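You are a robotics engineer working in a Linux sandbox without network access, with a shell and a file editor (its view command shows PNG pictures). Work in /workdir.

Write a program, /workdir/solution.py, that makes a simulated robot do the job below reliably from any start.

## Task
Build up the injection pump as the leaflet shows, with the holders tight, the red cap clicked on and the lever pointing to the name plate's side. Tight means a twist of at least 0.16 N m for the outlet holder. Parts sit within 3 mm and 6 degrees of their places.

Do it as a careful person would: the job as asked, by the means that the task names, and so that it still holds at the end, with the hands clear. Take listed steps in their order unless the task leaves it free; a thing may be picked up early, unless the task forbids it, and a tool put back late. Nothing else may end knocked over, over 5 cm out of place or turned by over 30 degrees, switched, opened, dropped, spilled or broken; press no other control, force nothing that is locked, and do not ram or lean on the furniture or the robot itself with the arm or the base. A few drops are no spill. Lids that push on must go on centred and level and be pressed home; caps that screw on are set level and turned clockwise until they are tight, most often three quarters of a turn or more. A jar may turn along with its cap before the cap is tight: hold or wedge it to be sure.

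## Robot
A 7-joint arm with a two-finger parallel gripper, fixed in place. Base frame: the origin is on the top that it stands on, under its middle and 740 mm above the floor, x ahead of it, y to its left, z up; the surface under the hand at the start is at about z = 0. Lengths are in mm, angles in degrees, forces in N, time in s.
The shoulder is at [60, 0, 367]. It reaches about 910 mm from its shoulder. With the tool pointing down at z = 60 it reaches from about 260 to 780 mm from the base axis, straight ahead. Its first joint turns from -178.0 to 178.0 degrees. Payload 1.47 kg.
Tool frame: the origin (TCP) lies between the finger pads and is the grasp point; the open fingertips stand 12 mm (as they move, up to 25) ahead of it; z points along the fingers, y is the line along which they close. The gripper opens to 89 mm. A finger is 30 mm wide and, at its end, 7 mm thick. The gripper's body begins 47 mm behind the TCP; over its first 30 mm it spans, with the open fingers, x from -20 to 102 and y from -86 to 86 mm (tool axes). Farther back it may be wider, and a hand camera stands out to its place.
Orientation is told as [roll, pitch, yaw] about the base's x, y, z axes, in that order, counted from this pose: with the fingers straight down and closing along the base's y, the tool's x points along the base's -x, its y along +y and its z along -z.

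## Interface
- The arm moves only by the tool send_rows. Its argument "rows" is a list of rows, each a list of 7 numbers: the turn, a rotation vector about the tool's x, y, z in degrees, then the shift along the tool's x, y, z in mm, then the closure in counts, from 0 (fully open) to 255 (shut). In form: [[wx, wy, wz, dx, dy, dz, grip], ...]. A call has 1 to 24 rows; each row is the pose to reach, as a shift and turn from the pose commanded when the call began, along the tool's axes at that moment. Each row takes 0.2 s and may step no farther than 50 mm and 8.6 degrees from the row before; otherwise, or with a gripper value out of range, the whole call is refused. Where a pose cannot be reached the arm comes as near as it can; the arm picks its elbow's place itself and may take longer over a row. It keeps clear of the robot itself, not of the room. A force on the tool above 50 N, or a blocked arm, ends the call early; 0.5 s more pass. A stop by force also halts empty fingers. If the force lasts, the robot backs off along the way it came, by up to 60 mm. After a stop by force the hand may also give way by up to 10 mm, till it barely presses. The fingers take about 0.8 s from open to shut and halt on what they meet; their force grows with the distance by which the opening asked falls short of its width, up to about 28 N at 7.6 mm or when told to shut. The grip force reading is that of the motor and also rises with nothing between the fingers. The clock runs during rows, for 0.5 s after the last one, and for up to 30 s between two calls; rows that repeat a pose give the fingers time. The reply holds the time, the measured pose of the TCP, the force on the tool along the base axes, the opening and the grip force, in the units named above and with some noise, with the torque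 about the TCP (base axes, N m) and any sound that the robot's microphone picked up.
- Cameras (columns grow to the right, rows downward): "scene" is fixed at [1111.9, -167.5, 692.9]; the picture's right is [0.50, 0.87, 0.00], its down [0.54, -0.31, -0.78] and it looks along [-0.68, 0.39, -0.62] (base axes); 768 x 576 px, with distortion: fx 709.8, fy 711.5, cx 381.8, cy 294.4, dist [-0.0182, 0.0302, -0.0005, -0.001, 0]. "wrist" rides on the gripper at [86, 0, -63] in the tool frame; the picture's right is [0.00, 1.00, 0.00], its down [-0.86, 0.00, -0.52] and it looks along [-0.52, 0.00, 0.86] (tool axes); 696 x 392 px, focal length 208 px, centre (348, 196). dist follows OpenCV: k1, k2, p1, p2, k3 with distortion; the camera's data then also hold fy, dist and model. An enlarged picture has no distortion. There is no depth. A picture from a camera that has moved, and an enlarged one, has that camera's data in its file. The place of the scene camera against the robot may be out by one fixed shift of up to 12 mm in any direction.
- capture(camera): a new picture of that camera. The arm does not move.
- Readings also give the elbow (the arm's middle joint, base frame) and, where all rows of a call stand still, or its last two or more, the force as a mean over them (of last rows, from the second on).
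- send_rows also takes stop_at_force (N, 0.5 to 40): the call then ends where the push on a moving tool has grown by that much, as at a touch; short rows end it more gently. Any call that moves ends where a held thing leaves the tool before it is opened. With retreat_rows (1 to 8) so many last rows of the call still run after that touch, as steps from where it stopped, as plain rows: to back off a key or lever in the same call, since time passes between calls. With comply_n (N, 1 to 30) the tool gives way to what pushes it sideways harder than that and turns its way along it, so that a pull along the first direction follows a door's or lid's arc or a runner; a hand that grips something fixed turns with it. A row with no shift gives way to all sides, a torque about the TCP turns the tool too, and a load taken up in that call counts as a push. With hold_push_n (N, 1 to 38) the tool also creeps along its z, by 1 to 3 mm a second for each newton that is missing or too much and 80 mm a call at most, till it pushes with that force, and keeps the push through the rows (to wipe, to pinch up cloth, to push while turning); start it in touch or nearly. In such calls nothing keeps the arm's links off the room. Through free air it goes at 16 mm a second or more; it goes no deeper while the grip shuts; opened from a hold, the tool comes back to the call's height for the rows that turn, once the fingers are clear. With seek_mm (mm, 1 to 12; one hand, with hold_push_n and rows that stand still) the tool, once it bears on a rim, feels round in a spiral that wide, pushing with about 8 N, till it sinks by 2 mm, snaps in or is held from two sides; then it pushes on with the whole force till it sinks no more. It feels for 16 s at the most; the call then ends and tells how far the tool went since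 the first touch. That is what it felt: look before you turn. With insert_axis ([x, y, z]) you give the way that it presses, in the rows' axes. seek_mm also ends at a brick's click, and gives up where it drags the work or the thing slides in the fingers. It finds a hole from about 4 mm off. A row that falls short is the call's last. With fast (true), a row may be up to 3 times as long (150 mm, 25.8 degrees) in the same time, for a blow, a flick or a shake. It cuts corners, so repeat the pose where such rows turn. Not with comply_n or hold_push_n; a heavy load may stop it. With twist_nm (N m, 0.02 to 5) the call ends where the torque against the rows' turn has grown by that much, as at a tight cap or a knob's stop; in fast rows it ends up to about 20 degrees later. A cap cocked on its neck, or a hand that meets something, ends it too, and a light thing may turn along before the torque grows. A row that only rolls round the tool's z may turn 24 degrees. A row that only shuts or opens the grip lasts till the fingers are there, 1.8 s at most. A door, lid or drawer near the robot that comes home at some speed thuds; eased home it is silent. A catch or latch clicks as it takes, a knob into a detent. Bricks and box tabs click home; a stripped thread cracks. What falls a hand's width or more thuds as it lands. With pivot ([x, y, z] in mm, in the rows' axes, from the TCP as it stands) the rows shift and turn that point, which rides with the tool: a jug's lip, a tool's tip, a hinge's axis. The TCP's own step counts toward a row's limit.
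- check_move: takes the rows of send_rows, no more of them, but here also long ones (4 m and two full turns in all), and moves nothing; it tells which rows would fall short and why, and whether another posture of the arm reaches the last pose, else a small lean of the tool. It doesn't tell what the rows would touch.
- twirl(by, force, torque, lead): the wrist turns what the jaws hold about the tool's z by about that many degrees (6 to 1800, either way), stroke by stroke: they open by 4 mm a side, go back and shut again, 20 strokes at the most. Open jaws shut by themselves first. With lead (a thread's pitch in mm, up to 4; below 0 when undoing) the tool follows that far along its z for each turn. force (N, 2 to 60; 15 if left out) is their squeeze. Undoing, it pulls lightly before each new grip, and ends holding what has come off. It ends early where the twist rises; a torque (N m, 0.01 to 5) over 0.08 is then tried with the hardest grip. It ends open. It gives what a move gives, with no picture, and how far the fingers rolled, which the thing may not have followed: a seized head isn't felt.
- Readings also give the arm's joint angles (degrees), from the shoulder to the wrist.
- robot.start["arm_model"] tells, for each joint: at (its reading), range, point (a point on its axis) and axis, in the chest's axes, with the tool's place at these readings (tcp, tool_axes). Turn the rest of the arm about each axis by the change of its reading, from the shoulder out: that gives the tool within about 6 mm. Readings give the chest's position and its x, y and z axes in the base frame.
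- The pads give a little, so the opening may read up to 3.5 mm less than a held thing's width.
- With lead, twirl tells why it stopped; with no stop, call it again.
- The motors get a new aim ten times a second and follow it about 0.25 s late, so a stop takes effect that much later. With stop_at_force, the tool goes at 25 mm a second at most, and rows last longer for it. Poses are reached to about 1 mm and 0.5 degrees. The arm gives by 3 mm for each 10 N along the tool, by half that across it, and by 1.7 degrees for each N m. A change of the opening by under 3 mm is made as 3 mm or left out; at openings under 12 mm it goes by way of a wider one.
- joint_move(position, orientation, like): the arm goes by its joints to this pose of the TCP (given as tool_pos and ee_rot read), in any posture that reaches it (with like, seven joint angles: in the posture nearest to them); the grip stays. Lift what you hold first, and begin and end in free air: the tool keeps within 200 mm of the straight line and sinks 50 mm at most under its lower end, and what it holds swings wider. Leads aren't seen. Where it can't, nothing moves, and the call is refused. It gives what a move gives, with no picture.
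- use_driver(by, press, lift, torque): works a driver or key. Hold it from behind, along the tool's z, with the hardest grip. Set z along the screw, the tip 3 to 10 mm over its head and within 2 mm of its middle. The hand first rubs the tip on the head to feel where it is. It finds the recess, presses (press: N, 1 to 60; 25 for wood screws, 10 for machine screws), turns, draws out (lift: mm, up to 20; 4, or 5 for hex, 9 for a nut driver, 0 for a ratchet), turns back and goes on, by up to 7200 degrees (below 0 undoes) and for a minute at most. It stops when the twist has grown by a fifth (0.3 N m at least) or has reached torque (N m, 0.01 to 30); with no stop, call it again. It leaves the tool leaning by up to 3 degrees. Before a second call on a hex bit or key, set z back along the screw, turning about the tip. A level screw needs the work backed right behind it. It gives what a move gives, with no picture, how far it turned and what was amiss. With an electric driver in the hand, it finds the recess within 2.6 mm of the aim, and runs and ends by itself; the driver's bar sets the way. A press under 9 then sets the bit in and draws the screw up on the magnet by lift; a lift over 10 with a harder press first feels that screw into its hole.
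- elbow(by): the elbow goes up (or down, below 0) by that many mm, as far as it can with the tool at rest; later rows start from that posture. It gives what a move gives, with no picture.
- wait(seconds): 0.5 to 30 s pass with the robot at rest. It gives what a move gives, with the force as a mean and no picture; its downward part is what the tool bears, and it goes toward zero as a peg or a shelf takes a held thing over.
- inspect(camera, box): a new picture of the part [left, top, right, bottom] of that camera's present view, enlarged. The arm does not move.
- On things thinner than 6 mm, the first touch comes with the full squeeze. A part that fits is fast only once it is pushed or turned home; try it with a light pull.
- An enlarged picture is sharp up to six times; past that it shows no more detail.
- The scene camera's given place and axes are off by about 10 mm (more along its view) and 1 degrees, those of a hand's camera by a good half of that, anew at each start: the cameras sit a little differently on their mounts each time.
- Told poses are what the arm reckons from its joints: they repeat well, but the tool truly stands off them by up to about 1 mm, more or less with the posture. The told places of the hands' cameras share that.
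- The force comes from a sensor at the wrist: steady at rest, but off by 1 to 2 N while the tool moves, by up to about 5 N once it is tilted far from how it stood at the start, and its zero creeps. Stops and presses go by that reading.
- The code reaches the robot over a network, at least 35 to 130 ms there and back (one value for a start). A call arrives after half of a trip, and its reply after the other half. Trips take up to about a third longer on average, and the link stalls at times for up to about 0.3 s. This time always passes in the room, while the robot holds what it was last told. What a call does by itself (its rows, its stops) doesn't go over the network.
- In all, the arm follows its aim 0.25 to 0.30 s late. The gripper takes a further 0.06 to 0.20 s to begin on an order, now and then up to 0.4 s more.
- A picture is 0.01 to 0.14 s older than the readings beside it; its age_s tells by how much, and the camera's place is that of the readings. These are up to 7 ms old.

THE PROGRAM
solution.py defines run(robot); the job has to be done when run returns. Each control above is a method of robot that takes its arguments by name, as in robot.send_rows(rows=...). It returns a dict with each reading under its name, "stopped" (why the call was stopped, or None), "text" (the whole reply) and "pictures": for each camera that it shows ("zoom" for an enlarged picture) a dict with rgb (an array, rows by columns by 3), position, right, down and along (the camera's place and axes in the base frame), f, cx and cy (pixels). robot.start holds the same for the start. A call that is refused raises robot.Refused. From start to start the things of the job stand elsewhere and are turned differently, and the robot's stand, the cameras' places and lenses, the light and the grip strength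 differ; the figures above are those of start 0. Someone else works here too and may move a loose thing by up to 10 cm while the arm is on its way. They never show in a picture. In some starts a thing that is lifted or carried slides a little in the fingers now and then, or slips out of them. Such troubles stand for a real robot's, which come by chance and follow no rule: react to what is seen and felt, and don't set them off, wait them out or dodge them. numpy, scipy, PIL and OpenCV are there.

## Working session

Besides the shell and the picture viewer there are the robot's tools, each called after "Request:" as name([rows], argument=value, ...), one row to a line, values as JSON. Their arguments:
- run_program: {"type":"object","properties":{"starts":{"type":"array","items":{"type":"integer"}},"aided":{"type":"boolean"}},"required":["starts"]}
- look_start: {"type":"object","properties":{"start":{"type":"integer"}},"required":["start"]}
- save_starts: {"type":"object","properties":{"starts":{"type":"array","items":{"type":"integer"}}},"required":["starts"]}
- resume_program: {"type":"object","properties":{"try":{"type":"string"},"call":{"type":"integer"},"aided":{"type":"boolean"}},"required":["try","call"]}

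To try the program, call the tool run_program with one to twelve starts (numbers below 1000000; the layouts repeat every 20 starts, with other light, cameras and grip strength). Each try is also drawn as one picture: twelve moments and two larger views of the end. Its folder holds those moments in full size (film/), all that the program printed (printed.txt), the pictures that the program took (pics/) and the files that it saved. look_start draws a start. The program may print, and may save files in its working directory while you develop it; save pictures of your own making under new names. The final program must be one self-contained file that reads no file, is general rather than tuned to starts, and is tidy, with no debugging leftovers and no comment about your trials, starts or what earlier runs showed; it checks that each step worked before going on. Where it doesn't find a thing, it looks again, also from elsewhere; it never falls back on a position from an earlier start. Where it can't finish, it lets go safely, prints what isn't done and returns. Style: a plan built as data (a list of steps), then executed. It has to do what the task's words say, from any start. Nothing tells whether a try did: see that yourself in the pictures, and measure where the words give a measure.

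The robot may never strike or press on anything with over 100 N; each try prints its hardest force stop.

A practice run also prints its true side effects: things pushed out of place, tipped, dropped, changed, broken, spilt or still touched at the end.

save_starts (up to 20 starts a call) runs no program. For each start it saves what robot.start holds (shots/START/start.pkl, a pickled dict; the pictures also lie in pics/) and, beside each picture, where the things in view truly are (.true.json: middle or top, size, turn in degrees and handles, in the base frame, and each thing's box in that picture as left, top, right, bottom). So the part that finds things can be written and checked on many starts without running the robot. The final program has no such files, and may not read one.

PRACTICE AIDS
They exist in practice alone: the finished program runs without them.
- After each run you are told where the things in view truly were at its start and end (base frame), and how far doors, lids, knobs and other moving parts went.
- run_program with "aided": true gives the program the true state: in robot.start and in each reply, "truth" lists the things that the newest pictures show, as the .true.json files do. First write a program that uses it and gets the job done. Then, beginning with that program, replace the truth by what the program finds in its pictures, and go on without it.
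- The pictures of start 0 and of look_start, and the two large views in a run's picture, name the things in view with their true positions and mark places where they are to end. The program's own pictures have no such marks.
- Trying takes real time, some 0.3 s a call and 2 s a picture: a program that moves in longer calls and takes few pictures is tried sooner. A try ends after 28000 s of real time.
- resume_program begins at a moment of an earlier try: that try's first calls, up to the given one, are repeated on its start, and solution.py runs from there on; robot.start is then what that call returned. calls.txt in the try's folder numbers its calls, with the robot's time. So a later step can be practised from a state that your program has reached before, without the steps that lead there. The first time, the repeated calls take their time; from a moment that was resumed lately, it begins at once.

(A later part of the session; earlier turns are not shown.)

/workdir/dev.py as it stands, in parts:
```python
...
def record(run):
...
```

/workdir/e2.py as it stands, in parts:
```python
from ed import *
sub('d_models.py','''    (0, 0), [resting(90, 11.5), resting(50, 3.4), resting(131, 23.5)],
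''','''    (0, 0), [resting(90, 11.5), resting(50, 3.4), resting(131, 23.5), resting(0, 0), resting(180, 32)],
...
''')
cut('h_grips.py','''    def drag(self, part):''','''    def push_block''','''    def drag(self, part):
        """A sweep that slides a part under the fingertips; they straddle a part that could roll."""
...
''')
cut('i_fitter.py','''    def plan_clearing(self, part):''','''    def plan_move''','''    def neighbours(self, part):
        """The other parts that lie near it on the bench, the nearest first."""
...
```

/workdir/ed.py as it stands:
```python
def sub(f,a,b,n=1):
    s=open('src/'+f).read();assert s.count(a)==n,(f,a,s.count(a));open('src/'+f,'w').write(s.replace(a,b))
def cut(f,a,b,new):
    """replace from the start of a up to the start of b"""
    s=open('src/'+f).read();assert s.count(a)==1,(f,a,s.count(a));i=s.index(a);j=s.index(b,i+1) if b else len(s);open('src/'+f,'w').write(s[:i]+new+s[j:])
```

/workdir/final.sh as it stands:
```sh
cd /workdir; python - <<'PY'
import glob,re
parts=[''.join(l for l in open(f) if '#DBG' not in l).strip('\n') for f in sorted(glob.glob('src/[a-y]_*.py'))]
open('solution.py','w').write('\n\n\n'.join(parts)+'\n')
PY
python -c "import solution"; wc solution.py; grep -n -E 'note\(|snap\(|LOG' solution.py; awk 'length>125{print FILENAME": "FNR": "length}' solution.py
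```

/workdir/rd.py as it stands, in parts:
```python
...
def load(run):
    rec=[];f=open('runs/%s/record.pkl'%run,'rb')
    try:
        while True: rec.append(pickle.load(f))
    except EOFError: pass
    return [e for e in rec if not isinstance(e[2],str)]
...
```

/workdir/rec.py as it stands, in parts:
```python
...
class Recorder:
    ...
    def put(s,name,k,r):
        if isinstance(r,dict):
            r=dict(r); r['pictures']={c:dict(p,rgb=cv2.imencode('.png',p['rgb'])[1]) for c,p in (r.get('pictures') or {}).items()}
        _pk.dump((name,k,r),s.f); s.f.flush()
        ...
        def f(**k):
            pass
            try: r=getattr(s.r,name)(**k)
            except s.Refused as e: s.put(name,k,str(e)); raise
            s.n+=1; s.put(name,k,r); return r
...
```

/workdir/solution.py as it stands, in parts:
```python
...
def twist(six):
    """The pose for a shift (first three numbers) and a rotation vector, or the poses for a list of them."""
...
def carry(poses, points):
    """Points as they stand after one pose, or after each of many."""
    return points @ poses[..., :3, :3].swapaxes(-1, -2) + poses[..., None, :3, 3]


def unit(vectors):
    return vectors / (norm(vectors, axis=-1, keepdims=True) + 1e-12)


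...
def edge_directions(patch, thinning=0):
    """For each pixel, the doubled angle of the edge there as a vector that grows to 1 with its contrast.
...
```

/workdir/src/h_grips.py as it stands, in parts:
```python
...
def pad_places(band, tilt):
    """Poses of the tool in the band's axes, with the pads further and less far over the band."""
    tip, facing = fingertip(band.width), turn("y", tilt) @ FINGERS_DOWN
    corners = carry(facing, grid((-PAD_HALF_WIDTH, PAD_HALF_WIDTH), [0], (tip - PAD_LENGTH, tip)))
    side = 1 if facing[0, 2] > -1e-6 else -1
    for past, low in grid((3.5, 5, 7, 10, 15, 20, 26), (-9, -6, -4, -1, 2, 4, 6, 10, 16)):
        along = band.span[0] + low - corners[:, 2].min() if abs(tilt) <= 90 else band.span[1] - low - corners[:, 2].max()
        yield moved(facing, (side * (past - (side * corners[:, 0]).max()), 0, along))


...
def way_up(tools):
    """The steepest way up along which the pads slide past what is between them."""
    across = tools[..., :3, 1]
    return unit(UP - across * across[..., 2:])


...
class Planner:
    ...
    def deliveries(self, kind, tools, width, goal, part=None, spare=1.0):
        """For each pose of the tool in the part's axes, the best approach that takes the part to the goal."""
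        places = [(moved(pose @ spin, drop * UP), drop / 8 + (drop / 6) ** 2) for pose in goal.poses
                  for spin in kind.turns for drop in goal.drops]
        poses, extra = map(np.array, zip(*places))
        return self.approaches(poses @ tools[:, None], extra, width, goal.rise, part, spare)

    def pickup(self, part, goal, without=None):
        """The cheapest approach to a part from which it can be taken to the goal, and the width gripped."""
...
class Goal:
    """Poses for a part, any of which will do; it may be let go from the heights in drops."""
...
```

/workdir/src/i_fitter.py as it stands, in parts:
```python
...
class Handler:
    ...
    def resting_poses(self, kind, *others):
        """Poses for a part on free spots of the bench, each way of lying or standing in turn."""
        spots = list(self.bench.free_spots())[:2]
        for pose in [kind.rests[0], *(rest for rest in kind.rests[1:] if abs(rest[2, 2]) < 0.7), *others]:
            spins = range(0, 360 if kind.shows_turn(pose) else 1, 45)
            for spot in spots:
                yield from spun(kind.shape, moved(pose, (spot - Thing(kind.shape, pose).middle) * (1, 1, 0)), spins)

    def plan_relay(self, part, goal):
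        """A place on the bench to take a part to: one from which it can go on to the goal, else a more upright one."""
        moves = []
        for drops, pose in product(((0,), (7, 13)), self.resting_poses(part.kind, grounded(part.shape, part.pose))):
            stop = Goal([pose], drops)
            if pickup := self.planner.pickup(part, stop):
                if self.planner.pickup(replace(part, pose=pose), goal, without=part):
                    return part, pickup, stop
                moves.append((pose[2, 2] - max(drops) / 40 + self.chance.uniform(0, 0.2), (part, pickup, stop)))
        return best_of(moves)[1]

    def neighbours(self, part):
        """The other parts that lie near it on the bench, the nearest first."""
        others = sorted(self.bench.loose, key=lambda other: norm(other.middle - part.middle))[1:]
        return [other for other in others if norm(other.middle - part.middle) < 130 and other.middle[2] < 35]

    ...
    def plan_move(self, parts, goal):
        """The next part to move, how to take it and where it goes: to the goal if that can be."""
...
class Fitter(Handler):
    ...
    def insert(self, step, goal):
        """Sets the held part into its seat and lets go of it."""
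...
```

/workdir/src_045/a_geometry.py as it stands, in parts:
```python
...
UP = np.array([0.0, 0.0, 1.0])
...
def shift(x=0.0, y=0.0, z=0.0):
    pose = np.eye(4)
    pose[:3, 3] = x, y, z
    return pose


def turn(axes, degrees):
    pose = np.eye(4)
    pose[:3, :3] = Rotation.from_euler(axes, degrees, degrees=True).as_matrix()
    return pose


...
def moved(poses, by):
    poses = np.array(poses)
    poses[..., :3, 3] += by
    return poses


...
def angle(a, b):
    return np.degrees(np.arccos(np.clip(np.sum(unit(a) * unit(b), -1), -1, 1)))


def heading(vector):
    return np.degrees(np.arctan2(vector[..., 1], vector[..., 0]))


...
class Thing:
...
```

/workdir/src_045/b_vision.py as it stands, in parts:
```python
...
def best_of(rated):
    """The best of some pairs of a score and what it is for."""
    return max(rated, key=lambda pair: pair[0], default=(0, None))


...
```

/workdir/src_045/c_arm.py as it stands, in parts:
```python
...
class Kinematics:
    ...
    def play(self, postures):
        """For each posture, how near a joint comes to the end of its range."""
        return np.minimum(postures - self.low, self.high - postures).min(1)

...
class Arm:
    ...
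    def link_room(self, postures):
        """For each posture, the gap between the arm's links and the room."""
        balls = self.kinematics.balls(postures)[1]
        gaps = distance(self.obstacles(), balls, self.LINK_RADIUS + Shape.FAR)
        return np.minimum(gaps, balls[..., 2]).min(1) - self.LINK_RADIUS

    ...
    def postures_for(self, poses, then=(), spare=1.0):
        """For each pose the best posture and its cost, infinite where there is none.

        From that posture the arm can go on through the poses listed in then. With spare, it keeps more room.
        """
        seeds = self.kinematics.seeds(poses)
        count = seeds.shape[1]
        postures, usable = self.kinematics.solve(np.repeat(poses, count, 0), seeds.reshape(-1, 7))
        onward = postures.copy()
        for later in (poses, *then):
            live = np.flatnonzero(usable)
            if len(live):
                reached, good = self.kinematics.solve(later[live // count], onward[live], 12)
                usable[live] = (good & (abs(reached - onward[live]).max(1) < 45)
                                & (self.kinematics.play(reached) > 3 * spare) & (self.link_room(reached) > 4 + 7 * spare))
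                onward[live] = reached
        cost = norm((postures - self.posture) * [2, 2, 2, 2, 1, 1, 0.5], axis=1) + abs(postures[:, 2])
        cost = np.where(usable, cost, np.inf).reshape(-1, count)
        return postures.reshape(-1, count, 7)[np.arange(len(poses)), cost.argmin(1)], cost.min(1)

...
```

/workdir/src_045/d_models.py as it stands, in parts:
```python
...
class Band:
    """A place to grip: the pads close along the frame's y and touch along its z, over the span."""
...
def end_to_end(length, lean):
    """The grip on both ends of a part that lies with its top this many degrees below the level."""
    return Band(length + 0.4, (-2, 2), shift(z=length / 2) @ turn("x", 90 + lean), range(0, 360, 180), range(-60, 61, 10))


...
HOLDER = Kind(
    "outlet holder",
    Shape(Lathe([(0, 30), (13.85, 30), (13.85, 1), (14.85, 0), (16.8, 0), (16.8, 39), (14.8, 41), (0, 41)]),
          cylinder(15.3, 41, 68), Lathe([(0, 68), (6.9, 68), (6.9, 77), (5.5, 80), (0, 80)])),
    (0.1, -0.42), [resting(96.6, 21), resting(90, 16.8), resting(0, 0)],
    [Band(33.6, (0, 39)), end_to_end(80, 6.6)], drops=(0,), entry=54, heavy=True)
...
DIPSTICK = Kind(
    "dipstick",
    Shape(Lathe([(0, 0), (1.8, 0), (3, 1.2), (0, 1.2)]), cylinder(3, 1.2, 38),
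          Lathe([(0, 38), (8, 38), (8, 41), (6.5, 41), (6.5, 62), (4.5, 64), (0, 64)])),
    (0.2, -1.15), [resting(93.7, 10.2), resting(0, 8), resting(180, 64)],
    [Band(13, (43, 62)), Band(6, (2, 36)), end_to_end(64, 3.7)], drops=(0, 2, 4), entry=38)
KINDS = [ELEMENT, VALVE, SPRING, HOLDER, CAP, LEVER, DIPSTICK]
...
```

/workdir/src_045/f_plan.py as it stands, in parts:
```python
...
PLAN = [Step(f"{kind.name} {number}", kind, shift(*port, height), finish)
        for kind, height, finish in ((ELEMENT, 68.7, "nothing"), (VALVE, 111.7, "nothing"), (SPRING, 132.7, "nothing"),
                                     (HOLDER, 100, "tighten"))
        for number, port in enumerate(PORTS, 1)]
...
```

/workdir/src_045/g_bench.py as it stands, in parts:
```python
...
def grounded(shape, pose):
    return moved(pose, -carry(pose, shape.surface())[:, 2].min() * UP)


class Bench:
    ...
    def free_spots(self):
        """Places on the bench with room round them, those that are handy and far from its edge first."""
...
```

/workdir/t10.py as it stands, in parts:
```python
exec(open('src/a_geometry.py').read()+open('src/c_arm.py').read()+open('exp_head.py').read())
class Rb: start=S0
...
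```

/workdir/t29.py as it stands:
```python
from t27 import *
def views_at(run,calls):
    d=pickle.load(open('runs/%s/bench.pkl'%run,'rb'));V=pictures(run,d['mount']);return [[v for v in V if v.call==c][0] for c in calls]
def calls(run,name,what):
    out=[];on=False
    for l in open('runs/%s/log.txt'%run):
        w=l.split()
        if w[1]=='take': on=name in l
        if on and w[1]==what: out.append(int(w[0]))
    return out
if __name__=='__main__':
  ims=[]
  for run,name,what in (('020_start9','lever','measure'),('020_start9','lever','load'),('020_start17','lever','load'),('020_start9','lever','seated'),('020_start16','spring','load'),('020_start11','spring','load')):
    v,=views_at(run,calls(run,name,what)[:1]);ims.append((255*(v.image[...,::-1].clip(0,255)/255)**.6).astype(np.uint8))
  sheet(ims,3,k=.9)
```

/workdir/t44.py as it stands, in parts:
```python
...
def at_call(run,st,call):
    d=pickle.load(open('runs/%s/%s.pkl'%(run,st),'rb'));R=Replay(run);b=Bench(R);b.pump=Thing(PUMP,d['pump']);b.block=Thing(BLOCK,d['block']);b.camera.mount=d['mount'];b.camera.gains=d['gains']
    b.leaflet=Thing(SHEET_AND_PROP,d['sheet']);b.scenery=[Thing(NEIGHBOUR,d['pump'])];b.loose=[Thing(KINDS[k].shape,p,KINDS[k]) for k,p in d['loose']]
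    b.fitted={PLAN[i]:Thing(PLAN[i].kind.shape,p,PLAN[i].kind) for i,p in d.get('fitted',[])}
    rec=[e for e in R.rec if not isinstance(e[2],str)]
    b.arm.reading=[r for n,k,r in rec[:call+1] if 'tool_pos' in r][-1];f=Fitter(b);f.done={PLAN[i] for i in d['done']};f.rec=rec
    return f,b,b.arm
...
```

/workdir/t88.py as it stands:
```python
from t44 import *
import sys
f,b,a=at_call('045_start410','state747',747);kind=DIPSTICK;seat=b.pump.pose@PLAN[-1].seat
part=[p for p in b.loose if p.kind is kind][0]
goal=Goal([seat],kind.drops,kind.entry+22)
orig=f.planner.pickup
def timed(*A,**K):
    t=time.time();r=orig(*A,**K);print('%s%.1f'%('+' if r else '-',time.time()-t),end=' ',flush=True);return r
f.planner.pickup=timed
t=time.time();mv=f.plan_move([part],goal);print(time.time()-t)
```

```bash
cd /workdir; grep -n -A5 'def best_of' src/*.py; python - <<'E'
from ed import *
cut('i_fitter.py','        moves = []\n        for drops, pose in product','    def neighbours','''        moves, poses = {}, self.resting_poses(part.kind, grounded(part.shape, part.pose))
        for drops, (number, pose) in product(((0,), (7, 13)), enumerate(poses)):
            stop = Goal([pose], drops)
            if number not in moves and (pickup := self.planner.pickup(part, stop)):
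                if self.planner.pickup(replace(part, pose=pose), goal, without=part):
                    return part, pickup, stop
                moves[number] = pose[2, 2] - max(drops) / 40 + self.chance.uniform(0, 0.2), (part, pickup, stop)
        return best_of(moves.values())[1]

''')
sub('d_models.py','end_to_end(64, 3.7)], drops=(0, 2, 4), entry=38','end_to_end(64, 3.7)], drops=(0, 2, 4, 6, 9), entry=38')
E
sh build.sh; cat t84.py; (OMP_NUM_THREADS=1 timeout 550 python t88.py)
```

```text
src/b_vision.py:174:def best_of(rated):
src/b_vision.py-175-    """The best of some pairs of a score and what it is for."""
src/b_vision.py-176-    return max(rated, key=lambda pair: pair[0], default=(0, None))
src/b_vision.py-177-
src/b_vision.py-178-
src/b_vision.py-179-def about_middle(shape, pose, changes, axes=np.eye(4)):
from t44 import *
import sys,traceback
rng=np.random.default_rng(int(sys.argv[1]));f,b,a=at_call('041_start414','bench',120);base=list(b.loose);T0=time.time()
while time.time()-T0<float(sys.argv[2]):
    kind=KINDS[rng.integers(7)];ri=rng.integers(len(kind.rests));pose=turn('z',rng.uniform(0,360))@kind.rests[ri]
    spot=b.at(rng.uniform(-220,430),rng.uniform(-400,160),0);pose=moved(pose,(spot-Thing(kind.shape,pose).middle)*(1,1,0));part=Thing(kind.shape,pose,kind);b.loose=list(base)
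    g=distance(b.obstacles(),carry(pose,kind.shape.surface())).min()
    if not 0<g<6: continue
    b.loose.append(part);step=[s for s in PLAN if s.kind is kind][-1];goal=Goal([b.pump.pose@step.seat],kind.drops,kind.entry+22);t0=time.time();res='NONE'
    try:
        if f.planner.pickup(part,goal): res='direct'
        elif f.planner.pickup(part,Goal(list(f.resting_poses(kind,grounded(kind.shape,pose)))[::5],(0,7))): res='relay'
        elif f.plan_clearing(part): res='clear'
        else:
            for p in [part]+f.neighbours(part):
                if f.planner.push_block(p): res='push';break
                if f.planner.drag(p): res='drag' if p is part else 'drag other';break
    except Trouble as e: res='trouble '+str(e)
    except Exception: traceback.print_exc()
    near=min(b.obstacles(but=part),key=lambda o:distance([o],carry(pose,kind.shape.surface())).min())
    print(res,kind.name,'%.0f'%angle(pose[:3,2],UP),(inv(b.pump.pose)@pose)[:2,3].round(),'gap %.1f'%g,near.kind.name if near.kind else {b.pump:'pump',b.block:'block',b.leaflet:'leaflet',STAND:'stand'}.get(near,'scenery'),'%.0f s'%(time.time()-t0),flush=True)
-18.5 +0.3 +4.0 22.789928436279297
```

```bash
cd /workdir; cat > t89.py <<'E'
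from t44 import *
import sys,re
seen={}
for run in sorted(glob.glob('runs/0[2-4]*'),reverse=True):
    s=int(run.split('start')[1]);L=s%20
    if L in seen or not os.path.exists(run+'/log.txt') or not os.path.exists(run+'/record.pkl'): continue
    st=[int(l.split()[0]) for l in open(run+'/log.txt') if '== dipstick' in l]
    if not st or not os.path.exists(run+'/state%d.pkl'%st[0]) or not any('== pumping element 1' in l for l in open(run+'/log.txt')): continue
    d=pickle.load(open(run+'/state%d.pkl'%st[0],'rb'));seen[L]=(run[5:],st[0],d['pump'])
for L in sorted(seen):
    r,st,p=seen[L];print(L,r,st,p[:2,3].round(),round(heading(p[:3,0])),round(norm(p[:2,3])),round((heading(p[:3,0])-heading(p[:3,3])+180)%360-180))
pickle.dump({L:v[:2] for L,v in seen.items()},open('my/layouts.pkl','wb'))
E
sed -i '2s/.*/import sys,re,os/' t89.py; OMP_NUM_THREADS=1 python t89.py
```

```text
0 045_start420 626 [341. 324.] 0 470 -44
1 045_start421 534 [340. 325.] 0 470 -44
2 045_start422 557 [390. 325.] 0 508 -40
3 045_start423 730 [ 325. -340.] -90 470 -44
4 045_start424 594 [340. 325.] 0 470 -44
5 045_start425 681 [390. 275.] 0 477 -35
6 041_start406 812 [435.  24.] -45 436 -48
7 045_start407 543 [390. 325.] 0 508 -40
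8 041_start408 530 [340. 275.] 0 437 -39
9 041_start409 925 [435.  25.] -45 435 -48
10 045_start410 572 [ 10. 471.] 45 471 -44
11 041_start411 574 [290. 325.] 0 436 -48
12 041_start412 534 [290. 324.] 0 435 -48
13 041_start413 665 [290. 275.] 0 399 -44
14 041_start414 530 [390. 325.] 0 508 -40
15 041_start415 519 [ 325. -341.] -90 471 -44
16 041_start416 535 [290. 325.] 0 436 -48
17 041_start417 531 [340. 325.] 0 470 -43
18 045_start418 544 [290. 275.] 0 399 -43
19 045_start419 591 [ 10. 470.] 45 471 -44
```

```bash
cd /workdir; cat > t90.py <<'E'
from t44 import *
import sys
lay=pickle.load(open('my/layouts.pkl','rb'));rng=np.random.default_rng(int(sys.argv[1]))
for L in map(int,sys.argv[2:]):
    run,st=lay[L];f,b,a=at_call(run,'state%d'%st,st);del f.rec
    for kind in KINDS[::-1]:
        steps=[s for s in PLAN if s.kind is kind]
        for ri,rest in enumerate(kind.rests):
            if kind is DIPSTICK and ri==1: continue
            step=steps[rng.integers(len(steps))];b.loose=[]
            b.fitted={s:Thing(s.kind.shape,b.pump.pose@s.seat@shift(z=-6.8 if s.kind is HOLDER else 0),s.kind) for s in PLAN[:PLAN.index(step)]}
            spots=list(b.free_spots());spot=spots[rng.integers(len(spots))]
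            pose=turn('z',rng.uniform(0,360))@rest;pose=moved(pose,(spot-Thing(kind.shape,pose).middle)*(1,1,0));part=Thing(kind.shape,pose,kind);b.loose=[part]
            seat=b.pump.pose@step.seat;goal=Goal([seat],kind.drops,kind.entry+22);out=[]
            for n in range(4):
                t0=time.time();mv=f.plan_move([part],goal)
                if not mv: out.append('NONE %.0fs'%(time.time()-t0));break
                if mv[2] is goal:
                    hold=inv(part.pose)@mv[1][0].tool;put,=f.planner.deliveries(kind,hold[None],mv[1][1],goal,part,0)
                    out.append('direct %.0fs tilt %.0f w%.0f drop %.0f'%(time.time()-t0,angle(hold[:3,2],-UP),mv[1][1],(put.tool@inv(hold))[2,3]-seat[2,3]));break
                part.pose=mv[2].poses[0];out.append('relay->%.0f d%d %.0fs'%(angle(part.pose[:3,2],UP),max(mv[2].drops),time.time()-t0))
            else: out.append('ENDLESS')
            print(L,step.name,'%.0f'%angle(rest[:3,2],UP),' | '.join(out),flush=True)
E
export OMP_NUM_THREADS=1; (timeout 3000 python t90.py 1 10 2 5 8 0 > my/t90a.txt 2>&1 &) ; (timeout 3000 python t90.py 2 13 3 6 11 19 > my/t90b.txt 2>&1 &); sleep 570; cat my/t90a.txt my/t90b.txt
```

```text
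10 dipstick 94 direct 23s tilt 30 w13 drop 6
10 dipstick 180 relay->94 d0 53s | direct 21s tilt 30 w13 drop 6
10 lever 0 direct 5s tilt 0 w22 drop 0
10 lever 177 relay->177 d0 42s | relay->177 d0 147s | relay->90 d13 109s | direct 2s tilt 30 w57 drop 6
10 lever 90 relay->90 d0 7s | direct 2s tilt 30 w57 drop 6
10 lever 90 relay->0 d13 25s | direct 1s tilt 0 w22 drop 0
10 red cap 0 direct 1s tilt 0 w29 drop 0
10 red cap 180 relay->90 d0 71s | direct 12s tilt 75 w29 drop 2
10 red cap 90 direct 10s tilt 30 w29 drop 0
10 outlet holder 1 97 direct 12s tilt 60 w34 drop 0
10 outlet holder 1 90 direct 3s tilt 90 w34 drop 0
10 outlet holder 1 0 direct 2s tilt 30 w34 drop -0
10 delivery spring 1 0 direct 1s tilt 0 w16 drop 0
10 delivery spring 3 90 direct 10s tilt 30 w16 drop 0
10 delivery valve 2 90 direct 5s tilt 90 w23 drop -0
10 delivery valve 3 52 direct 7s tilt 0 w23 drop 0
13 dipstick 94 relay->94 d0 24s | direct 17s tilt 45 w13 drop 4
13 dipstick 180 relay->94 d0 51s | direct 17s tilt 45 w13 drop 4
13 lever 0 direct 4s tilt 0 w22 drop 0
13 lever 177 relay->90 d13 98s | direct 1s tilt 30 w57 drop 6
13 lever 90 direct 1s tilt 30 w57 drop 6
13 lever 90 relay->90 d0 28s | relay->90 d0 29s | relay->0 d13 25s | direct 1s tilt 0 w22 drop 0
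13 red cap 0 direct 1s tilt 0 w29 drop -0
13 red cap 180 relay->90 d0 39s | direct 10s tilt 45 w29 drop 2
13 red cap 90 relay->90 d0 14s | direct 9s tilt 30 w29 drop 0
13 outlet holder 2 97 direct 10s tilt 75 w34 drop 0
13 outlet holder 2 90 direct 8s tilt 75 w34 drop 0
13 outlet holder 3 0 direct 1s tilt 30 w34 drop 0
13 delivery spring 2 0 direct 1s tilt 0 w16 drop 0
13 delivery spring 2 90 direct 4s tilt 30 w16 drop 0
13 delivery valve 3 90 direct 5s tilt 30 w23 drop 0
13 delivery valve 1 52 direct 7s tilt 15 w23 drop 0
13 delivery valve 2 124 relay->90 d0 11s | direct 10s tilt 30 w23 drop 2
13 delivery valve 1 0 direct 6s tilt 15 w23 drop 2
13 delivery valve 1 180 relay->90 d0 28s | direct 9s tilt 45 w23 drop 4
13 pumping element 3 0 direct 4s tilt 0 w23 drop 0
```

```bash
cd /workdir; cat src/g_bench.py
```

```text
# --------------------------------------------- what is where on the bench

UNKNOWN_ROOM = Thing(Shape(Box((-1500, 1500), (-1500, 1500), (-500, 270))), np.eye(4))
AT_REST = (1, 1, 0.5, 0.5, 0.5, 2)  # the leeway of a part that has been found
SURVEY_ROUNDS = [  # places in the pump's axes, and the slants to see them from
    (grid([-170, 15, 200, 385], [-270, -80, 110], [20])[[0, 1, 2, 5, 4, 3, 6, 7, 8, 11, 10, 9]], (0, 17, 34)),
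    (grid([-150, -40, 110, 290, 400], [-350, -180, 0, 120, 250], [20]), (25, 34, 0))]


def spun(shape, pose, degrees):
    return about_middle(shape, pose, [turn("z", value) for value in degrees])


def grounded(shape, pose):
    return moved(pose, -carry(pose, shape.surface())[:, 2].min() * UP)


class Bench:
    """Finds the things on the bench and keeps track of them."""

    def __init__(self, robot):
        self.arm = Arm(robot, self.obstacles)
        self.camera = Camera(self.arm)
        self.scenery = [UNKNOWN_ROOM]
        self.pump = self.block = self.leaflet = None
        self.loose, self.fitted = [], {}
        self.marks = []  # size and place of what showed on the bench and fitted no part

    def obstacles(self, but=None):
        things = [STAND, *self.scenery, self.pump, self.block, self.leaflet, *self.loose, *self.fitted.values()]
        return [thing for thing in things if thing and thing is not but]

    def covers(self, but=None):
        """What may stand in front of a thing in a picture."""
        carried = [Thing(fingers(self.arm.width), np.eye(4)), self.arm.held]
        return ([thing for thing in self.obstacles(but) if thing is not UNKNOWN_ROOM]
                + [replace(thing, pose=self.arm.pose @ thing.pose) for thing in carried if thing and thing is not but])

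    def at(self, *place):
        """A point given in the pump's axes."""
        return self.pump.pose[:3] @ (*place, 1)

    def spot_pump(self):
        """The pump's rough pose."""
        picture = self.arm.robot.capture(camera="scene")["pictures"]["scene"]
        for spot in green_spots(View(picture, camera_pose(picture))):
            if not self.camera.face(spot, 340):
                continue
            view, pose = self.camera.picture(spot, 260), shift(*spot[:2])
            for spins, reach in ((range(0, 360, 5), 110), (range(-9, 10, 3), 30), (range(-4, 5, 2), 12)):
                score, pose = search(view, PUMP, spun(PUMP, pose, spins), reach, 3.0)
            if score > 0.35:
                return pose
        raise Trouble("the pump is nowhere to be seen")

    def sight_pump(self, pose, rough):
        """The share of the pump's edges that were found from here, and its pose as it appears."""
        if rough:
            view = self.camera.picture(Thing(PUMP, pose).middle, 170)
            _, pose = search(view, PUMP, [pose], 40, 2.5)
            ray = unit(view.eye - Thing(PUMP_MARKS, pose).middle)
            guesses = [search(view, PUMP_MARKS, spun(PUMP, moved(pose, step * ray), range(-3, 4)), 8, 1.0)[1]
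                       for step in range(-28, 29, 4)]
            _, pose = best_of(refine([view], PUMP, guess, (5, 5, 5, 0.4, 0.4, 1), reaches=(3, 2.5, 2, 1.5))
                              for guess in guesses)
        places = carry(pose, np.array([(-85, 0, 88), (29, 0, 102), (128, 0, 78)], float))
        views = [self.camera.picture(place, 44) for place in places]
        guesses = [search(views[1], PUMP_MARKS, [moved(pose, rise * UP)], 4, 0.5)[1] for rise in (-3, 0, 3)]
        return best_of(refine(views, PUMP, guess, (3, 3, 5, 1, 1, 1)) for guess in guesses + [pose])

    def find_pump(self):
        """Finds the pump, and from several views of it also how the wrist camera sits on its mount."""
        pose, sights, tried = self.spot_pump(), [], []
        for slant in (0, 0, 30, 30, 30, 0, 15, 30, 15, 0):
            if not self.camera.face(pose[:3] @ (8, 0, 85, 1), 300 + 2 * slant, unlike=tried, slants=(slant, 15)):
                continue
            tried.append(self.arm.pose)
            rough = len(sights) < 2
            share, seen = best_of(self.sight_pump(pose @ turn("z", way), rough) for way in ((0, 180) if rough else [0]))
            note("pump %.2f" % share)  #DBG
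            if share > 0.6:
                sights.append((share, self.arm.pose, inv(self.arm.pose @ self.camera.mount) @ seen))
                pose, disagreement = self.camera.calibrate(*list(zip(*sights))[1:])
                if disagreement > 0.45:
                    sights.pop(np.argmin([sight[0] for sight in sights]))
                elif len(sights) == 5:
                    self.pump = Thing(PUMP, pose)
                    return
        raise Trouble("the pump could not be measured")

    def find_leaflet(self):
        for away in (520, 450, 600):
            middle = self.at(30, 230, 135)
            if not self.camera.face(middle, away, slants=(38, 25), side=-self.pump.pose[:3, 1]):
                continue
            view = self.camera.picture(middle, 0.63 * away)
            feet = [self.pump.pose @ shift(x, y) @ SHEET_LEAN for x, y in grid(range(-50, 111, 40), range(90, 211, 30))]
            _, pose = best_of(search(view, SHEET, spun(SHEET, foot, range(-14, 15, 2)), 25, 4.0) for foot in feet)
            score, pose = search(view, SHEET, spun(SHEET, pose, range(-2, 3)), 12, 3.0)
            note("leaflet %.2f" % score)  #DBG
            if score > 0.7:
                self.leaflet = Thing(SHEET_AND_PROP, pose)
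                return
        raise Trouble("the leaflet is nowhere to be seen")

    def find_block(self):
        """Finds the block and the valves and springs that still stand on it."""
        for x, y in ((300, -25), (300, -170), (330, 110), (120, -200)):
            pose = self.pump.pose @ shift(x, y)
            if not self.camera.face(pose[:3, 3], 420, [STAND]):
                continue
            view = self.camera.picture(pose[:3, 3], 230)
            for spins, reach in ((range(0, 360, 4), 140), ((-3, -1.5, 0, 1.5, 3, 177, 178.5, 180, 181.5, 183), 15)):
                score, pose = search(view, BLOCK, spun(BLOCK, pose, spins), reach, 2.0, WOOD)
            view = self.camera.picture(Thing(BLOCK, pose).middle, 125)
            share, pose = refine([view], BLOCK, pose, (4, 4, 0.1, 0.05, 0.05, 2), reaches=(4, 2.5, 1.5, 1))
            note("block %.2f %.2f" % (score, share))  #DBG
            if score > 0.7 and share > 0.5:
                self.block = Thing(BLOCK, pose)
                return self.take_stock(view)
        raise Trouble("the parts block is nowhere to be seen")

    def take_stock(self, view):
        """Adds the valves and springs that show in their places on the block."""
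        for kind, place in STATIONS:
            part = Thing(kind.shape, self.block.pose @ place, kind)
            seen = evidence(view, part, self.covers())
            if seen.edges > 0.4 and seen.colour > 0.25 and all(norm(part.middle - other.middle) > 10 for other in self.loose):
                self.loose.append(part)

    def missing(self):
        """The kinds of which fewer parts are known than the plan needs."""
        known = [part.kind for part in (*self.loose, *self.fitted.values())]
        return [kind for kind in KINDS if known.count(kind) < sum(step.kind is kind for step in PLAN)]

    def guesses(self, view, pixel, kind, floor):
        """The poses in which a part at rest on a floor best explains the picture round a pixel, and their odds."""
        for number, rest in enumerate(kind.rests):
            pose, radius = moved(rest, floor * UP), kind.shape.radius
            middle = Thing(kind.shape, pose).middle
            pose = moved(pose, view.onto(pixel, middle) - middle)
            coarse, *colour = (0.8, kind.accent.tint, kind.accent.shape) if kind.accent else (1.5, kind.tint)
            for spins, reach, cell in ((np.arange(0, 360, 170 / radius), radius, coarse), (range(-6, 7, 2), 4, 0.8)):
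                poses = spun(kind.shape, pose, spins if kind.shows_turn(rest) else [0])
                score, pose = search(view, kind.shape, poses, reach, cell, *colour)
                if score < 0.45:
                    break
            else:
                for way_round in spun(kind.shape, pose, (0, 180) if kind.shows_turn(rest) else [0]):
                    yield way_round, kind.odds if number else 1.0

    def fits_in(self, part):
        """Whether a part could be there without cutting into anything; there is room under the leaflet."""
        body = carry(part.pose, part.shape.surface()) + 2 * UP
        gaps = np.minimum(distance(self.covers(but=self.leaflet), body), distance([self.leaflet], body) + 6)
        return gaps.min() > -3 and np.mean(gaps < 1) < 0.15

    def identify(self, view, point, floor=0.0, kinds=KINDS):
        """The part that best explains what shows at a point, if there is one."""
        candidates, covers = [], self.covers()
        for kind in kinds:
            ticks = steps_to(max(20, kind.shape.radius), 1)
            if (likeness(view.colours((point + grid(ticks, ticks, [0]))[None]), kind.tint) > 0.5).sum() < 35:
                continue
            for guess, odds in self.guesses(view, view.project(point), kind, floor):
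                _, pose = refine([view], kind.shape, guess, (2, 2, 0.3, 0.5, 0.5, 4), covers, reaches=(2, 1.5, 1))
                part = Thing(kind.shape, pose, kind)
                seen = evidence(view, part, covers)
                if kind.accent:
                    accent = evidence(view, Thing(kind.accent.shape, pose, kind.accent), covers + [part])
                    seen.edges += 0.7 * (accent.colour - 0.33) * norm(np.cross(pose[:3, 2], unit(view.eye - point))) ** 2
                if seen.edges > 0.38 and seen.shown > 0.5 and seen.colour > 0.18 and self.fits_in(part):
                    share, _ = refine([view], kind.shape, pose, AT_REST, covers)
                    weight = odds * share ** 3 * (seen.edges - 0.38) * seen.length * np.sqrt(seen.colour)
                    weight *= 1 if kind in self.missing() else 0.4
                    LOG.append((point, part, seen, True, weight))  #DBG
                    candidates.append((weight, part))
        return best_of(candidates)[1]

    def measure(self, part):
        """Corrects a loose part's pose from close by; tells whether it is still there."""
        view, covers = self.camera.picture(part.middle, part.shape.radius + 10), self.covers(but=part)
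        changes = twist(grid(steps_to(4, 0.6), steps_to(4, 0.6), [0], [0], [0], steps_to(4, 2)))
        guess = likeliest(view, part.shape, about_middle(part.shape, part.pose, changes), covers)
        share, pose = refine([view], part.shape, guess, AT_REST, covers)
        note("measure %.2f" % share, between(part.pose, pose))  #DBG
        if share > 0.45:
            part.pose = pose
        return share > 0.45

    def measure_load(self):
        """Corrects the pose of the held part, which may have slid or swung between the pads; tells if it was seen."""
        arm, shape, free = self.arm, self.arm.held.shape, 0.01 if self.arm.held.kind.coiled else 1
        view = self.camera.picture(carry(arm.pose, arm.held.middle[None])[0], shape.radius + 20)
        pads, covers = arm.pose @ shift(z=fingertip(arm.width) - 10), self.covers(but=arm.held)

        def fit(pose, slide, wobble, doubt):
            slides = steps_to(slide, 0.5 + slide / 36)
            changes = twist(grid(slides, [0], slides, [0], steps_to(wobble * free, 2.4), [0]))
            guess = likeliest(view, shape, about_middle(shape, pose, changes, pads), covers)
            share, pose = refine([view], shape, guess, (1.2, 0.4, 1.2, 0.5 * free, 2 * free, free), covers, pads)
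            return share - doubt, pose

        taken = arm.pose @ arm.held.pose
        share, pose = best_of([fit(taken, 0, 0, 0), fit(taken, 4, 5, 0.08)])
        if share < 0.66:
            swung = [fit(pads @ turn("y", swing) @ inv(pads) @ taken, 18, 3, 0) for swing in steps_to(84 * free, 7)]
            likely = [fit(guess, 4, 5, 0.16) for _, guess in sorted(swung, key=lambda each: -each[0])[:4]]
            share, pose = best_of([(share, pose), *likely])
        note("load", np.array([share, share]), between(taken, pose))  #DBG
        if share > 0.35:
            arm.held.pose = inv(arm.pose) @ pose
        return share > 0.35

    def pump_from_here(self, place):
        """The pump's pose as it is seen round a place on it, which takes out the arm's error in this posture."""
        parts = [Placed(piece, inv(self.pump.pose) @ part.pose) for part in self.fitted.values()
                 for piece in part.shape.pieces]
        others = [thing for thing in self.covers(but=self.pump) if thing not in self.fitted.values()]
        view = self.camera.picture(place, 70)
        share, pose = refine([view], Shape(*PUMP.pieces, *parts), self.pump.pose, (1, 1, 0.7, 0.05, 0.05, 0.1), others)
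        note("pump %.2f" % share, between(self.pump.pose, pose))  #DBG
        return pose if share > 0.4 else self.pump.pose

    def free_spots(self):
        """Places on the bench with room round them, those that are handy and far from its edge first."""
        places = grid(range(-160, 361, 20), range(-340, 61, 20), [0])
        to_edge = np.minimum(places - BENCH_TOP.low, BENCH_TOP.high - places)[:, :2].min(1)
        spots = carry(self.pump.pose, places)
        room = distance(self.obstacles(), spots + 5 * UP, far=130)
        costs = np.where(room > 65, abs(norm(spots[:, :2], axis=1) - 480) / 3 - room - np.minimum(to_edge, 200) / 2, np.inf)
        while np.isfinite(costs.min()):
            spot = spots[costs.argmin()]
            costs[norm(spots - spot, axis=1) < 120] = np.inf
            yield spot

    def forget_gone(self, view, parts):
        for part in parts:
            covers = self.covers(but=part)
            _, pose = refine([view], part.shape, part.pose, AT_REST, covers, reaches=(2, 1.5, 1))
            seen = evidence(view, replace(part, pose=pose), covers)
            if seen.shown > 0.6 and (seen.edges < 0.25 or seen.colour < 0.05):
                self.loose.remove(part)

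    def scan(self, view, spot, radius, on_block=False):
        """Adds the parts that show round a spot, on the bench or on the block."""
        floor, ticks = BLOCK.high[2] if on_block else 0, np.arange(-radius, radius, 0.8)
        places = (spot * (1, 1, 0) + grid(ticks, ticks, [floor + 10])).reshape(len(ticks), -1, 3)
        plan, below = view.colours(places), view.onto(view.project(places), floor * UP)
        if on_block:
            unexplained = (likeness(plan, WOOD) < 0.3) & (distance([self.block], below - 15 * UP) < -2)
        else:
            past_edge = BENCH_TOP.distance(carry(inv(self.pump.pose), below) - 15 * UP)
            unexplained = (norm(edge_directions(plan - cv2.GaussianBlur(plan, (0, 0), 3)), axis=-1) > 0.6) & (past_edge < -4)
            for vivid in (kind.tint for kind in self.missing() if norm(kind.tint) > 0.5):
                unexplained |= (likeness(plan, vivid) > 0.5) & (abs(past_edge) < 14)
        unexplained &= view.shows(places, border=14)
        explained = self.covers(but=self.block if on_block else None)
        for _ in range(12):
            unexplained &= cv2.dilate(view.colours(places, view.silhouettes(explained)), np.ones((11, 11))) == 0
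            _, amount, _, (column, row) = cv2.minMaxLoc(cv2.GaussianBlur(unexplained.astype(np.float32), (0, 0), 10))
            if amount < 0.05:
                break
            part = self.identify(view, places[row, column], floor, self.missing() if on_block else KINDS)
            explained = [part] if part else []
            self.loose += explained
            self.marks += [] if part or on_block else [(amount, places[row, column])]
            unexplained &= norm(places - places[row, column], axis=-1) > 16

    def look_around(self, spot, radius=135, slants=(0, 17, 34)):
        """Brings the list of loose parts up to date round a spot."""
        while distance([STAND], spot * (1, 1, 0) + 85 * UP) < 25:
            spot = spot + 10 * unit(self.pump.pose[:3, 3] - spot) * (1, 1, 0)
        if self.camera.face(spot, 420, [STAND], slants=slants):
            view = self.camera.picture(spot, radius)
            self.forget_gone(view, [part for part in self.loose if norm((part.middle - spot)[:2]) < radius])
            self.scan(view, spot, radius)
            if VALVE in self.missing() or SPRING in self.missing():
                self.take_stock(view)

    def look_at_block(self):
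        if self.camera.face(self.block.middle, 380, [STAND]):
            view = self.camera.picture(self.block.middle, 125)
            self.take_stock(view)
            self.scan(view, self.block.middle, 125, on_block=True)

    def examine(self, part):
        """Looks at a part from close by, to be sure of what it is and how it lies."""
        floor = BLOCK.high[2] if part.middle[2] > BLOCK.high[2] else 0
        in_view = self.camera.face(part.middle, 250, self.obstacles(but=part), slants=(30, 45, 17, 0))
        self.loose.remove(part)
        if in_view:
            found = self.identify(self.camera.picture(part.middle, 70), part.middle, floor)
        else:
            found = part if part.kind in self.missing() else None
        note("examine", part.kind.name, part.middle.round(), "%.0f" % angle(part.pose[:3, 2], UP), "->", found and (found.kind.name, "%.0f" % angle(found.pose[:3, 2], UP), (found.middle - part.middle).round(1)), "" if in_view else "NOVIEW")  #DBG
        self.loose += [found] if found else []
        self.marks += [] if found or floor else [(1, part.middle)]

    def examine_new(self, known):
        """Examines the parts that are not among the known ones, unless they stand in their places on the block."""
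        places = np.array([(self.block.pose @ place)[:3, 3] for _, place in STATIONS])
        for part in self.loose[::-1]:
            if part not in known and norm(places - part.pose[:3, 3], axis=1).min() > 2:
                self.examine(part)
        self.examine_marks()

    def examine_marks(self):
        """While parts are missing, looks from close by at the largest marks that fitted no part."""
        places, self.marks = [place for _, place in sorted(self.marks, key=lambda mark: -mark[0])], []
        for _ in range(8):
            places = [place for place in places if distance(self.loose, place) > 8]
            if not places or not self.missing():
                break
            spot, places = places[0], [place for place in places if norm(place - places[0]) > 25]
            if self.camera.face(spot, 240, self.obstacles(), slants=(17, 0, 30, 45)):
                found = self.identify(self.camera.picture(spot, 70), spot, kinds=self.missing())
                note("mark", spot.round(), found and (found.kind.name, found.middle.round()))  #DBG
                self.loose += [found] if found else []

    @contextmanager
    def from_high_up(self):
        """Keeps the arm above everything while it is not known where things are."""
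        self.arm.climb(310)
        self.scenery.append(UNKNOWN_ROOM)
        try:
            yield
        finally:
            self.scenery.remove(UNKNOWN_ROOM)

    def survey(self):
        """Forgets the loose things and finds them anew; looks again from elsewhere while any is missing."""
        with self.from_high_up():
            self.loose, self.block = [], None
            self.find_leaflet()
            self.find_block()
        for again, (spots, slants) in enumerate(SURVEY_ROUNDS):
            known = list(self.loose)
            with self.from_high_up():
                if again:
                    self.look_at_block()
                for spot in carry(self.pump.pose, spots):
                    if self.missing() or not again:
                        self.look_around(spot, slants=slants)
            self.examine_new(known)
            if not self.missing():
                return

    def look_for_missing(self, spot):
        """Looks for missing parts, first round a spot and then everywhere."""
        known = list(self.loose)
        self.look_around(spot, radius=150)
        if self.missing() and norm(spot - self.block.middle) < 220:
            self.look_at_block()
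        self.examine_new(known)
        if self.missing():
            self.survey()

    def explore(self):
        """Finds whatever has not been found yet. The pump counts as found once the leaflet shows beside it."""
        if not self.leaflet:
            self.pump, self.scenery = None, [UNKNOWN_ROOM]
            self.find_pump()
            self.camera.balance(carry(self.pump.pose, grid(range(-100, 150, 5), range(-170, -65, 5), [0]))[None])
            self.scenery = [Thing(NEIGHBOUR, self.pump.pose)]
        self.survey()
```

```bash
cd /workdir; sh final.sh; awk 'length>120{print FNR": "$0}' solution.py; cat src/e_camera.py
```

```text
  2020  11971 101888 solution.py
solution.py: 1149: 126
solution.py: 1501: 126
688:                                 & (self.kinematics.play(reached) > 3 * spare) & (self.link_room(reached) > 4 + 7 * spare))
858:     return Band(length + 0.4, (-2, 2), shift(z=length / 2) @ turn("x", 90 + lean), range(0, 360, 180), range(-60, 61, 10))
979:             errors = carry(np.array(tools) @ self.told_mount @ twist(change[:6]) @ seen - level @ twist(change[6:]), marks)
1149:             if seen.edges > 0.4 and seen.colour > 0.25 and all(norm(part.middle - other.middle) > 10 for other in self.loose):
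1192:                     seen.edges += 0.7 * (accent.colour - 0.33) * norm(np.cross(pose[:3, 2], unit(view.eye - point))) ** 2
1248:         costs = np.where(room > 65, abs(norm(spots[:, :2], axis=1) - 480) / 3 - room - np.minimum(to_edge, 200) / 2, np.inf)
1271:             unexplained = (norm(edge_directions(plan - cv2.GaussianBlur(plan, (0, 0), 3)), axis=-1) > 0.6) & (past_edge < -4)
1404:         along = band.span[0] + low - corners[:, 2].min() if abs(tilt) <= 90 else band.span[1] - low - corners[:, 2].max()
1501:             postures[live], efforts = self.arm.postures_for(moved(flat[live], rise * way_up(flat[live])), [flat[live]], spare)
1564:         """An approach to one of the tool's poses at a thing, and the first of the strokes that it can make from there."""
1909:         """Takes the tool above a part in its seat, pointing down; gives the approach that puts the fingertips at a depth."""
# ------------------------------------------------------- the wrist camera

def camera_pose(picture):
    pose = shift(*picture["position"])
    pose[:3, :3] = np.transpose([picture["right"], picture["down"], picture["along"]])
    return pose


class Camera:
    """Takes the wrist camera to where it sees a place well, and takes enlarged pictures."""
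    AIM = 14.0  # from the tool's axis to the middle of the view that the fingers leave free

    def __init__(self, arm):
        self.arm = arm
        self.whole = View(arm.reading["pictures"]["wrist"], camera_pose(arm.reading["pictures"]["wrist"]))
        self.mount = self.told_mount = inv(arm.pose) @ self.whole.pose
        self.gains = np.ones(3)

    def picture(self, point, radius):
        """An enlarged picture of what lies within a radius of the point."""
        self.arm.rest()
        whole, pose = self.whole, self.arm.pose @ self.mount
        ball = point + radius * unit(grid(*[(-1, 0, 1)] * 3))
        pixels = np.clip(whole.project(carry(whole.pose @ inv(pose), ball)), 0, whole.size)
        half = np.clip((np.ptp(pixels, axis=0) / whole.size).max(), 1 / 6, 1) * whole.size / 2
        centre = np.clip((pixels.min(0) + pixels.max(0)) / 2, half, whole.size - half)
        box = np.r_[centre - half, centre + half].tolist()
        return View(self.arm.robot.inspect(camera="wrist", box=box)["pictures"]["zoom"], pose, self.gains)

    def balance(self, points):
        """Takes out the colour cast, given a table of points that are mostly on something grey."""
        view = self.picture(points.mean((0, 1)), 120)
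        grey = np.median(view.colours(points)[view.shows(points)], 0) / self.gains
        self.gains = grey.mean() / grey

    def viewpoints(self, point, away, slant):
        """Poses of the tool from which the camera sees the point at this slant and distance."""
        back = shift(z=away) @ turn("y", self.AIM) @ FINGERS_DOWN @ shift(*-self.mount[:3, 3])
        return np.array([shift(*point) @ turn("ZYZ", (bearing, slant, spin)) @ back
                         for bearing in (range(0, 360, 45) if slant else [0]) for spin in range(0, 360, 45)])

    def face(self, point, away, covers=(), unlike=(), slants=(0, 17, 34, 48), side=np.zeros(3)):
        """Goes where nothing covers the point, and tells whether it could.

        It prefers to look from the given side, with the tool turned far from its poses in unlike.
        """
        around = point + 12 * grid((-1, 0, 1), (-1, 0, 1), [0])
        around = around[distance(covers, around) > 3]
        for slant in slants:
            tools = self.viewpoints(point, away, slant)
            tools = tools[self.arm.room(tools, self.arm.width, self.arm.obstacles()) > 20]
            tools = tools[[not hidden(around, eye, covers, 0.8 * away).any() for eye in (tools @ self.mount)[:, :3, 3]]]
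            if not len(tools):
                continue
            postures, costs = self.arm.postures_for(tools)
            costs -= [6 * min((norm(between(other, tool)[3:]) for other in unlike), default=0) for tool in tools]
            costs -= 3 * ((tools @ self.mount)[:, :3, 3] - point) @ side
            for best in np.argsort(costs)[:3]:
                if np.isfinite(costs[best]) and self.arm.travel(tools[best], postures[best]):
                    return True
        return False

    def calibrate(self, tools, seen):
        """Finds the true mount from poses of the tool and the pump's poses before the camera there.

        Gives the pump's pose and how well the sights agree on it.
        """
        marks = np.array([(*DIPSTICK_HOLE, 66), (*PORTS[0], 106), (*PORTS[2], 106), (*NECK, 81), (*SHAFT, 85)], float)
        first = tools[0] @ self.mount @ seen[0]
        level = shift(*first[:2, 3]) @ turn("z", heading(first[:, 0]))
        leeway = np.r_[10, 10, 15, 1, 1, 1, 50, 50, 0.7, 0.1, 0.1, 10]

        def misfit(change):
            errors = carry(np.array(tools) @ self.told_mount @ twist(change[:6]) @ seen - level @ twist(change[6:]), marks)
            return np.r_[errors.ravel(), change / leeway]

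        fit = least_squares(misfit, np.zeros(12), loss="soft_l1")
        self.mount = self.told_mount @ twist(fit.x[:6])
        return level @ twist(fit.x[6:]), np.sqrt(np.mean(fit.fun[:-12] ** 2))


def green_spots(scene):
    """Places where the scene camera sees green standing out, the likeliest first."""
    ticks = np.arange(-800, 801, 4.0)
    places = grid(ticks, ticks, [55]).reshape(len(ticks), -1, 3)
    plan = scene.colours(places)
    red, green, blue = np.moveaxis(np.log((plan + 8) / (cv2.medianBlur(plan.astype(np.uint8), 75) + 8.0)), -1, 0)
    off_axis = norm(places - scene.onto(scene.centre, places[0, 0]), axis=-1)
    weight = np.clip((np.minimum(green - red, green - blue) - 0.04) / 0.1, 0, 1) * (green < 0) * scene.shows(places)
    weight *= np.exp(-(off_axis / 600) ** 2) * (abs(norm(places, axis=-1) - 500) < 300)
    for _ in range(3):
        spot = places[np.unravel_index(cv2.GaussianBlur(weight, (0, 0), 15).argmax(), weight.shape)]
        for _ in range(3):
            near = norm(places - spot, axis=-1) < 170
            spot = np.average(places[near], 0, weight[near] + 1e-9)
        weight[near] = 0
        yield spot
```

```bash
cd /workdir; cat > my/tidy.py <<'E'
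import sys;sys.path.insert(0,'.')
from ed import *
sub('c_arm.py','''                usable[live] = (good & (abs(reached - onward[live]).max(1) < 45)
                                & (self.kinematics.play(reached) > 3 * spare) & (self.link_room(reached) > 4 + 7 * spare))
''','''                roomy = (self.kinematics.play(reached) > 3 * spare) & (self.link_room(reached) > 4 + 7 * spare)
                usable[live] = good & roomy & (abs(reached - onward[live]).max(1) < 45)
''')
sub('d_models.py','''    return Band(length + 0.4, (-2, 2), shift(z=length / 2) @ turn("x", 90 + lean), range(0, 360, 180), range(-60, 61, 10))
''','''    frame = shift(z=length / 2) @ turn("x", 90 + lean)
    return Band(length + 0.4, (-2, 2), frame, range(0, 360, 180), range(-60, 61, 10))
''')
sub('e_camera.py','''            errors = carry(np.array(tools) @ self.told_mount @ twist(change[:6]) @ seen - level @ twist(change[6:]), marks)
            return np.r_[errors.ravel(), change / leeway]
''','''            sighted = np.array(tools) @ self.told_mount @ twist(change[:6]) @ seen
            return np.r_[carry(sighted - level @ twist(change[6:]), marks).ravel(), change / leeway]
''')
sub('g_bench.py','''            if seen.edges > 0.4 and seen.colour > 0.25 and all(norm(part.middle - other.middle) > 10 for other in self.loose):
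''','''            new = all(norm(part.middle - other.middle) > 10 for other in self.loose)
            if new and seen.edges > 0.4 and seen.colour > 0.25:
''')
sub('g_bench.py','''                    seen.edges += 0.7 * (accent.colour - 0.33) * norm(np.cross(pose[:3, 2], unit(view.eye - point))) ** 2
''','''                    side_on = norm(np.cross(pose[:3, 2], unit(view.eye - point))) ** 2
                    seen.edges += 0.7 * (accent.colour - 0.33) * side_on
''')
sub('g_bench.py','''        costs = np.where(room > 65, abs(norm(spots[:, :2], axis=1) - 480) / 3 - room - np.minimum(to_edge, 200) / 2, np.inf)
''','''        costs = abs(norm(spots[:, :2], axis=1) - 480) / 3 - room - np.minimum(to_edge, 200) / 2
        costs[room <= 65] = np.inf
''')
sub('g_bench.py','''            unexplained = (norm(edge_directions(plan - cv2.GaussianBlur(plan, (0, 0), 3)), axis=-1) > 0.6) & (past_edge < -4)
''','''            edges = norm(edge_directions(plan - cv2.GaussianBlur(plan, (0, 0), 3)), axis=-1)
            unexplained = (edges > 0.6) & (past_edge < -4)
''')
sub('h_grips.py','''        along = band.span[0] + low - corners[:, 2].min() if abs(tilt) <= 90 else band.span[1] - low - corners[:, 2].max()
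''','''        along = band.span[0] + low - lowest if abs(tilt) <= 90 else band.span[1] - low - highest
''')
sub('h_grips.py','''    side = 1 if facing[0, 2] > -1e-6 else -1
''','''    side = 1 if facing[0, 2] > -1e-6 else -1
    lowest, highest = corners[:, 2].min(), corners[:, 2].max()
''')
sub('h_grips.py','''            postures[live], efforts = self.arm.postures_for(moved(flat[live], rise * way_up(flat[live])), [flat[live]], spare)
''','''            above = moved(flat[live], rise * way_up(flat[live]))
            postures[live], efforts = self.arm.postures_for(above, [flat[live]], spare)
''')
sub('h_grips.py','''"""An approach to one of the tool's poses at a thing, and the first of the strokes that it can make from there."""''','''"""An approach to one of the tool's poses at a thing, and the first stroke that it can make from there."""''')
sub('i_fitter.py','''"""Takes the tool above a part in its seat, pointing down; gives the approach that puts the fingertips at a depth."""''','''"""Takes the tool above a part in its seat; gives the approach that puts the fingertips at a depth."""''')
E
python my/tidy.py; sh final.sh; awk 'length>120{print FNR": "$0}' solution.py; sleep 500; cat my/t90a.txt my/t90b.txt | wc -l; cat my/t90a.txt my/t90b.txt | grep -E 'NONE|ENDLESS|Error|relay.*relay|drop (6|9|1.)'
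```

```text
  2027  11991 102037 solution.py
76
10 dipstick 94 direct 23s tilt 30 w13 drop 6
10 dipstick 180 relay->94 d0 53s | direct 21s tilt 30 w13 drop 6
10 lever 177 relay->177 d0 42s | relay->177 d0 147s | relay->90 d13 109s | direct 2s tilt 30 w57 drop 6
10 lever 90 relay->90 d0 7s | direct 2s tilt 30 w57 drop 6
2 lever 177 relay->90 d13 80s | direct 1s tilt 30 w57 drop 6
2 lever 90 direct 1s tilt 30 w57 drop 6
2 lever 90 relay->90 d0 18s | relay->90 d0 28s | relay->0 d13 25s | direct 1s tilt 0 w22 drop 0
13 lever 177 relay->90 d13 98s | direct 1s tilt 30 w57 drop 6
13 lever 90 direct 1s tilt 30 w57 drop 6
13 lever 90 relay->90 d0 28s | relay->90 d0 29s | relay->0 d13 25s | direct 1s tilt 0 w22 drop 0
3 dipstick 94 relay->94 d0 15s | direct 10s tilt 75 w13 drop 6
3 dipstick 180 relay->94 d0 40s | direct 14s tilt 60 w13 drop 6
3 lever 177 relay->90 d13 90s | direct 1s tilt 30 w57 drop 6
3 lever 90 relay->90 d0 4s | direct 1s tilt 30 w57 drop 6
```

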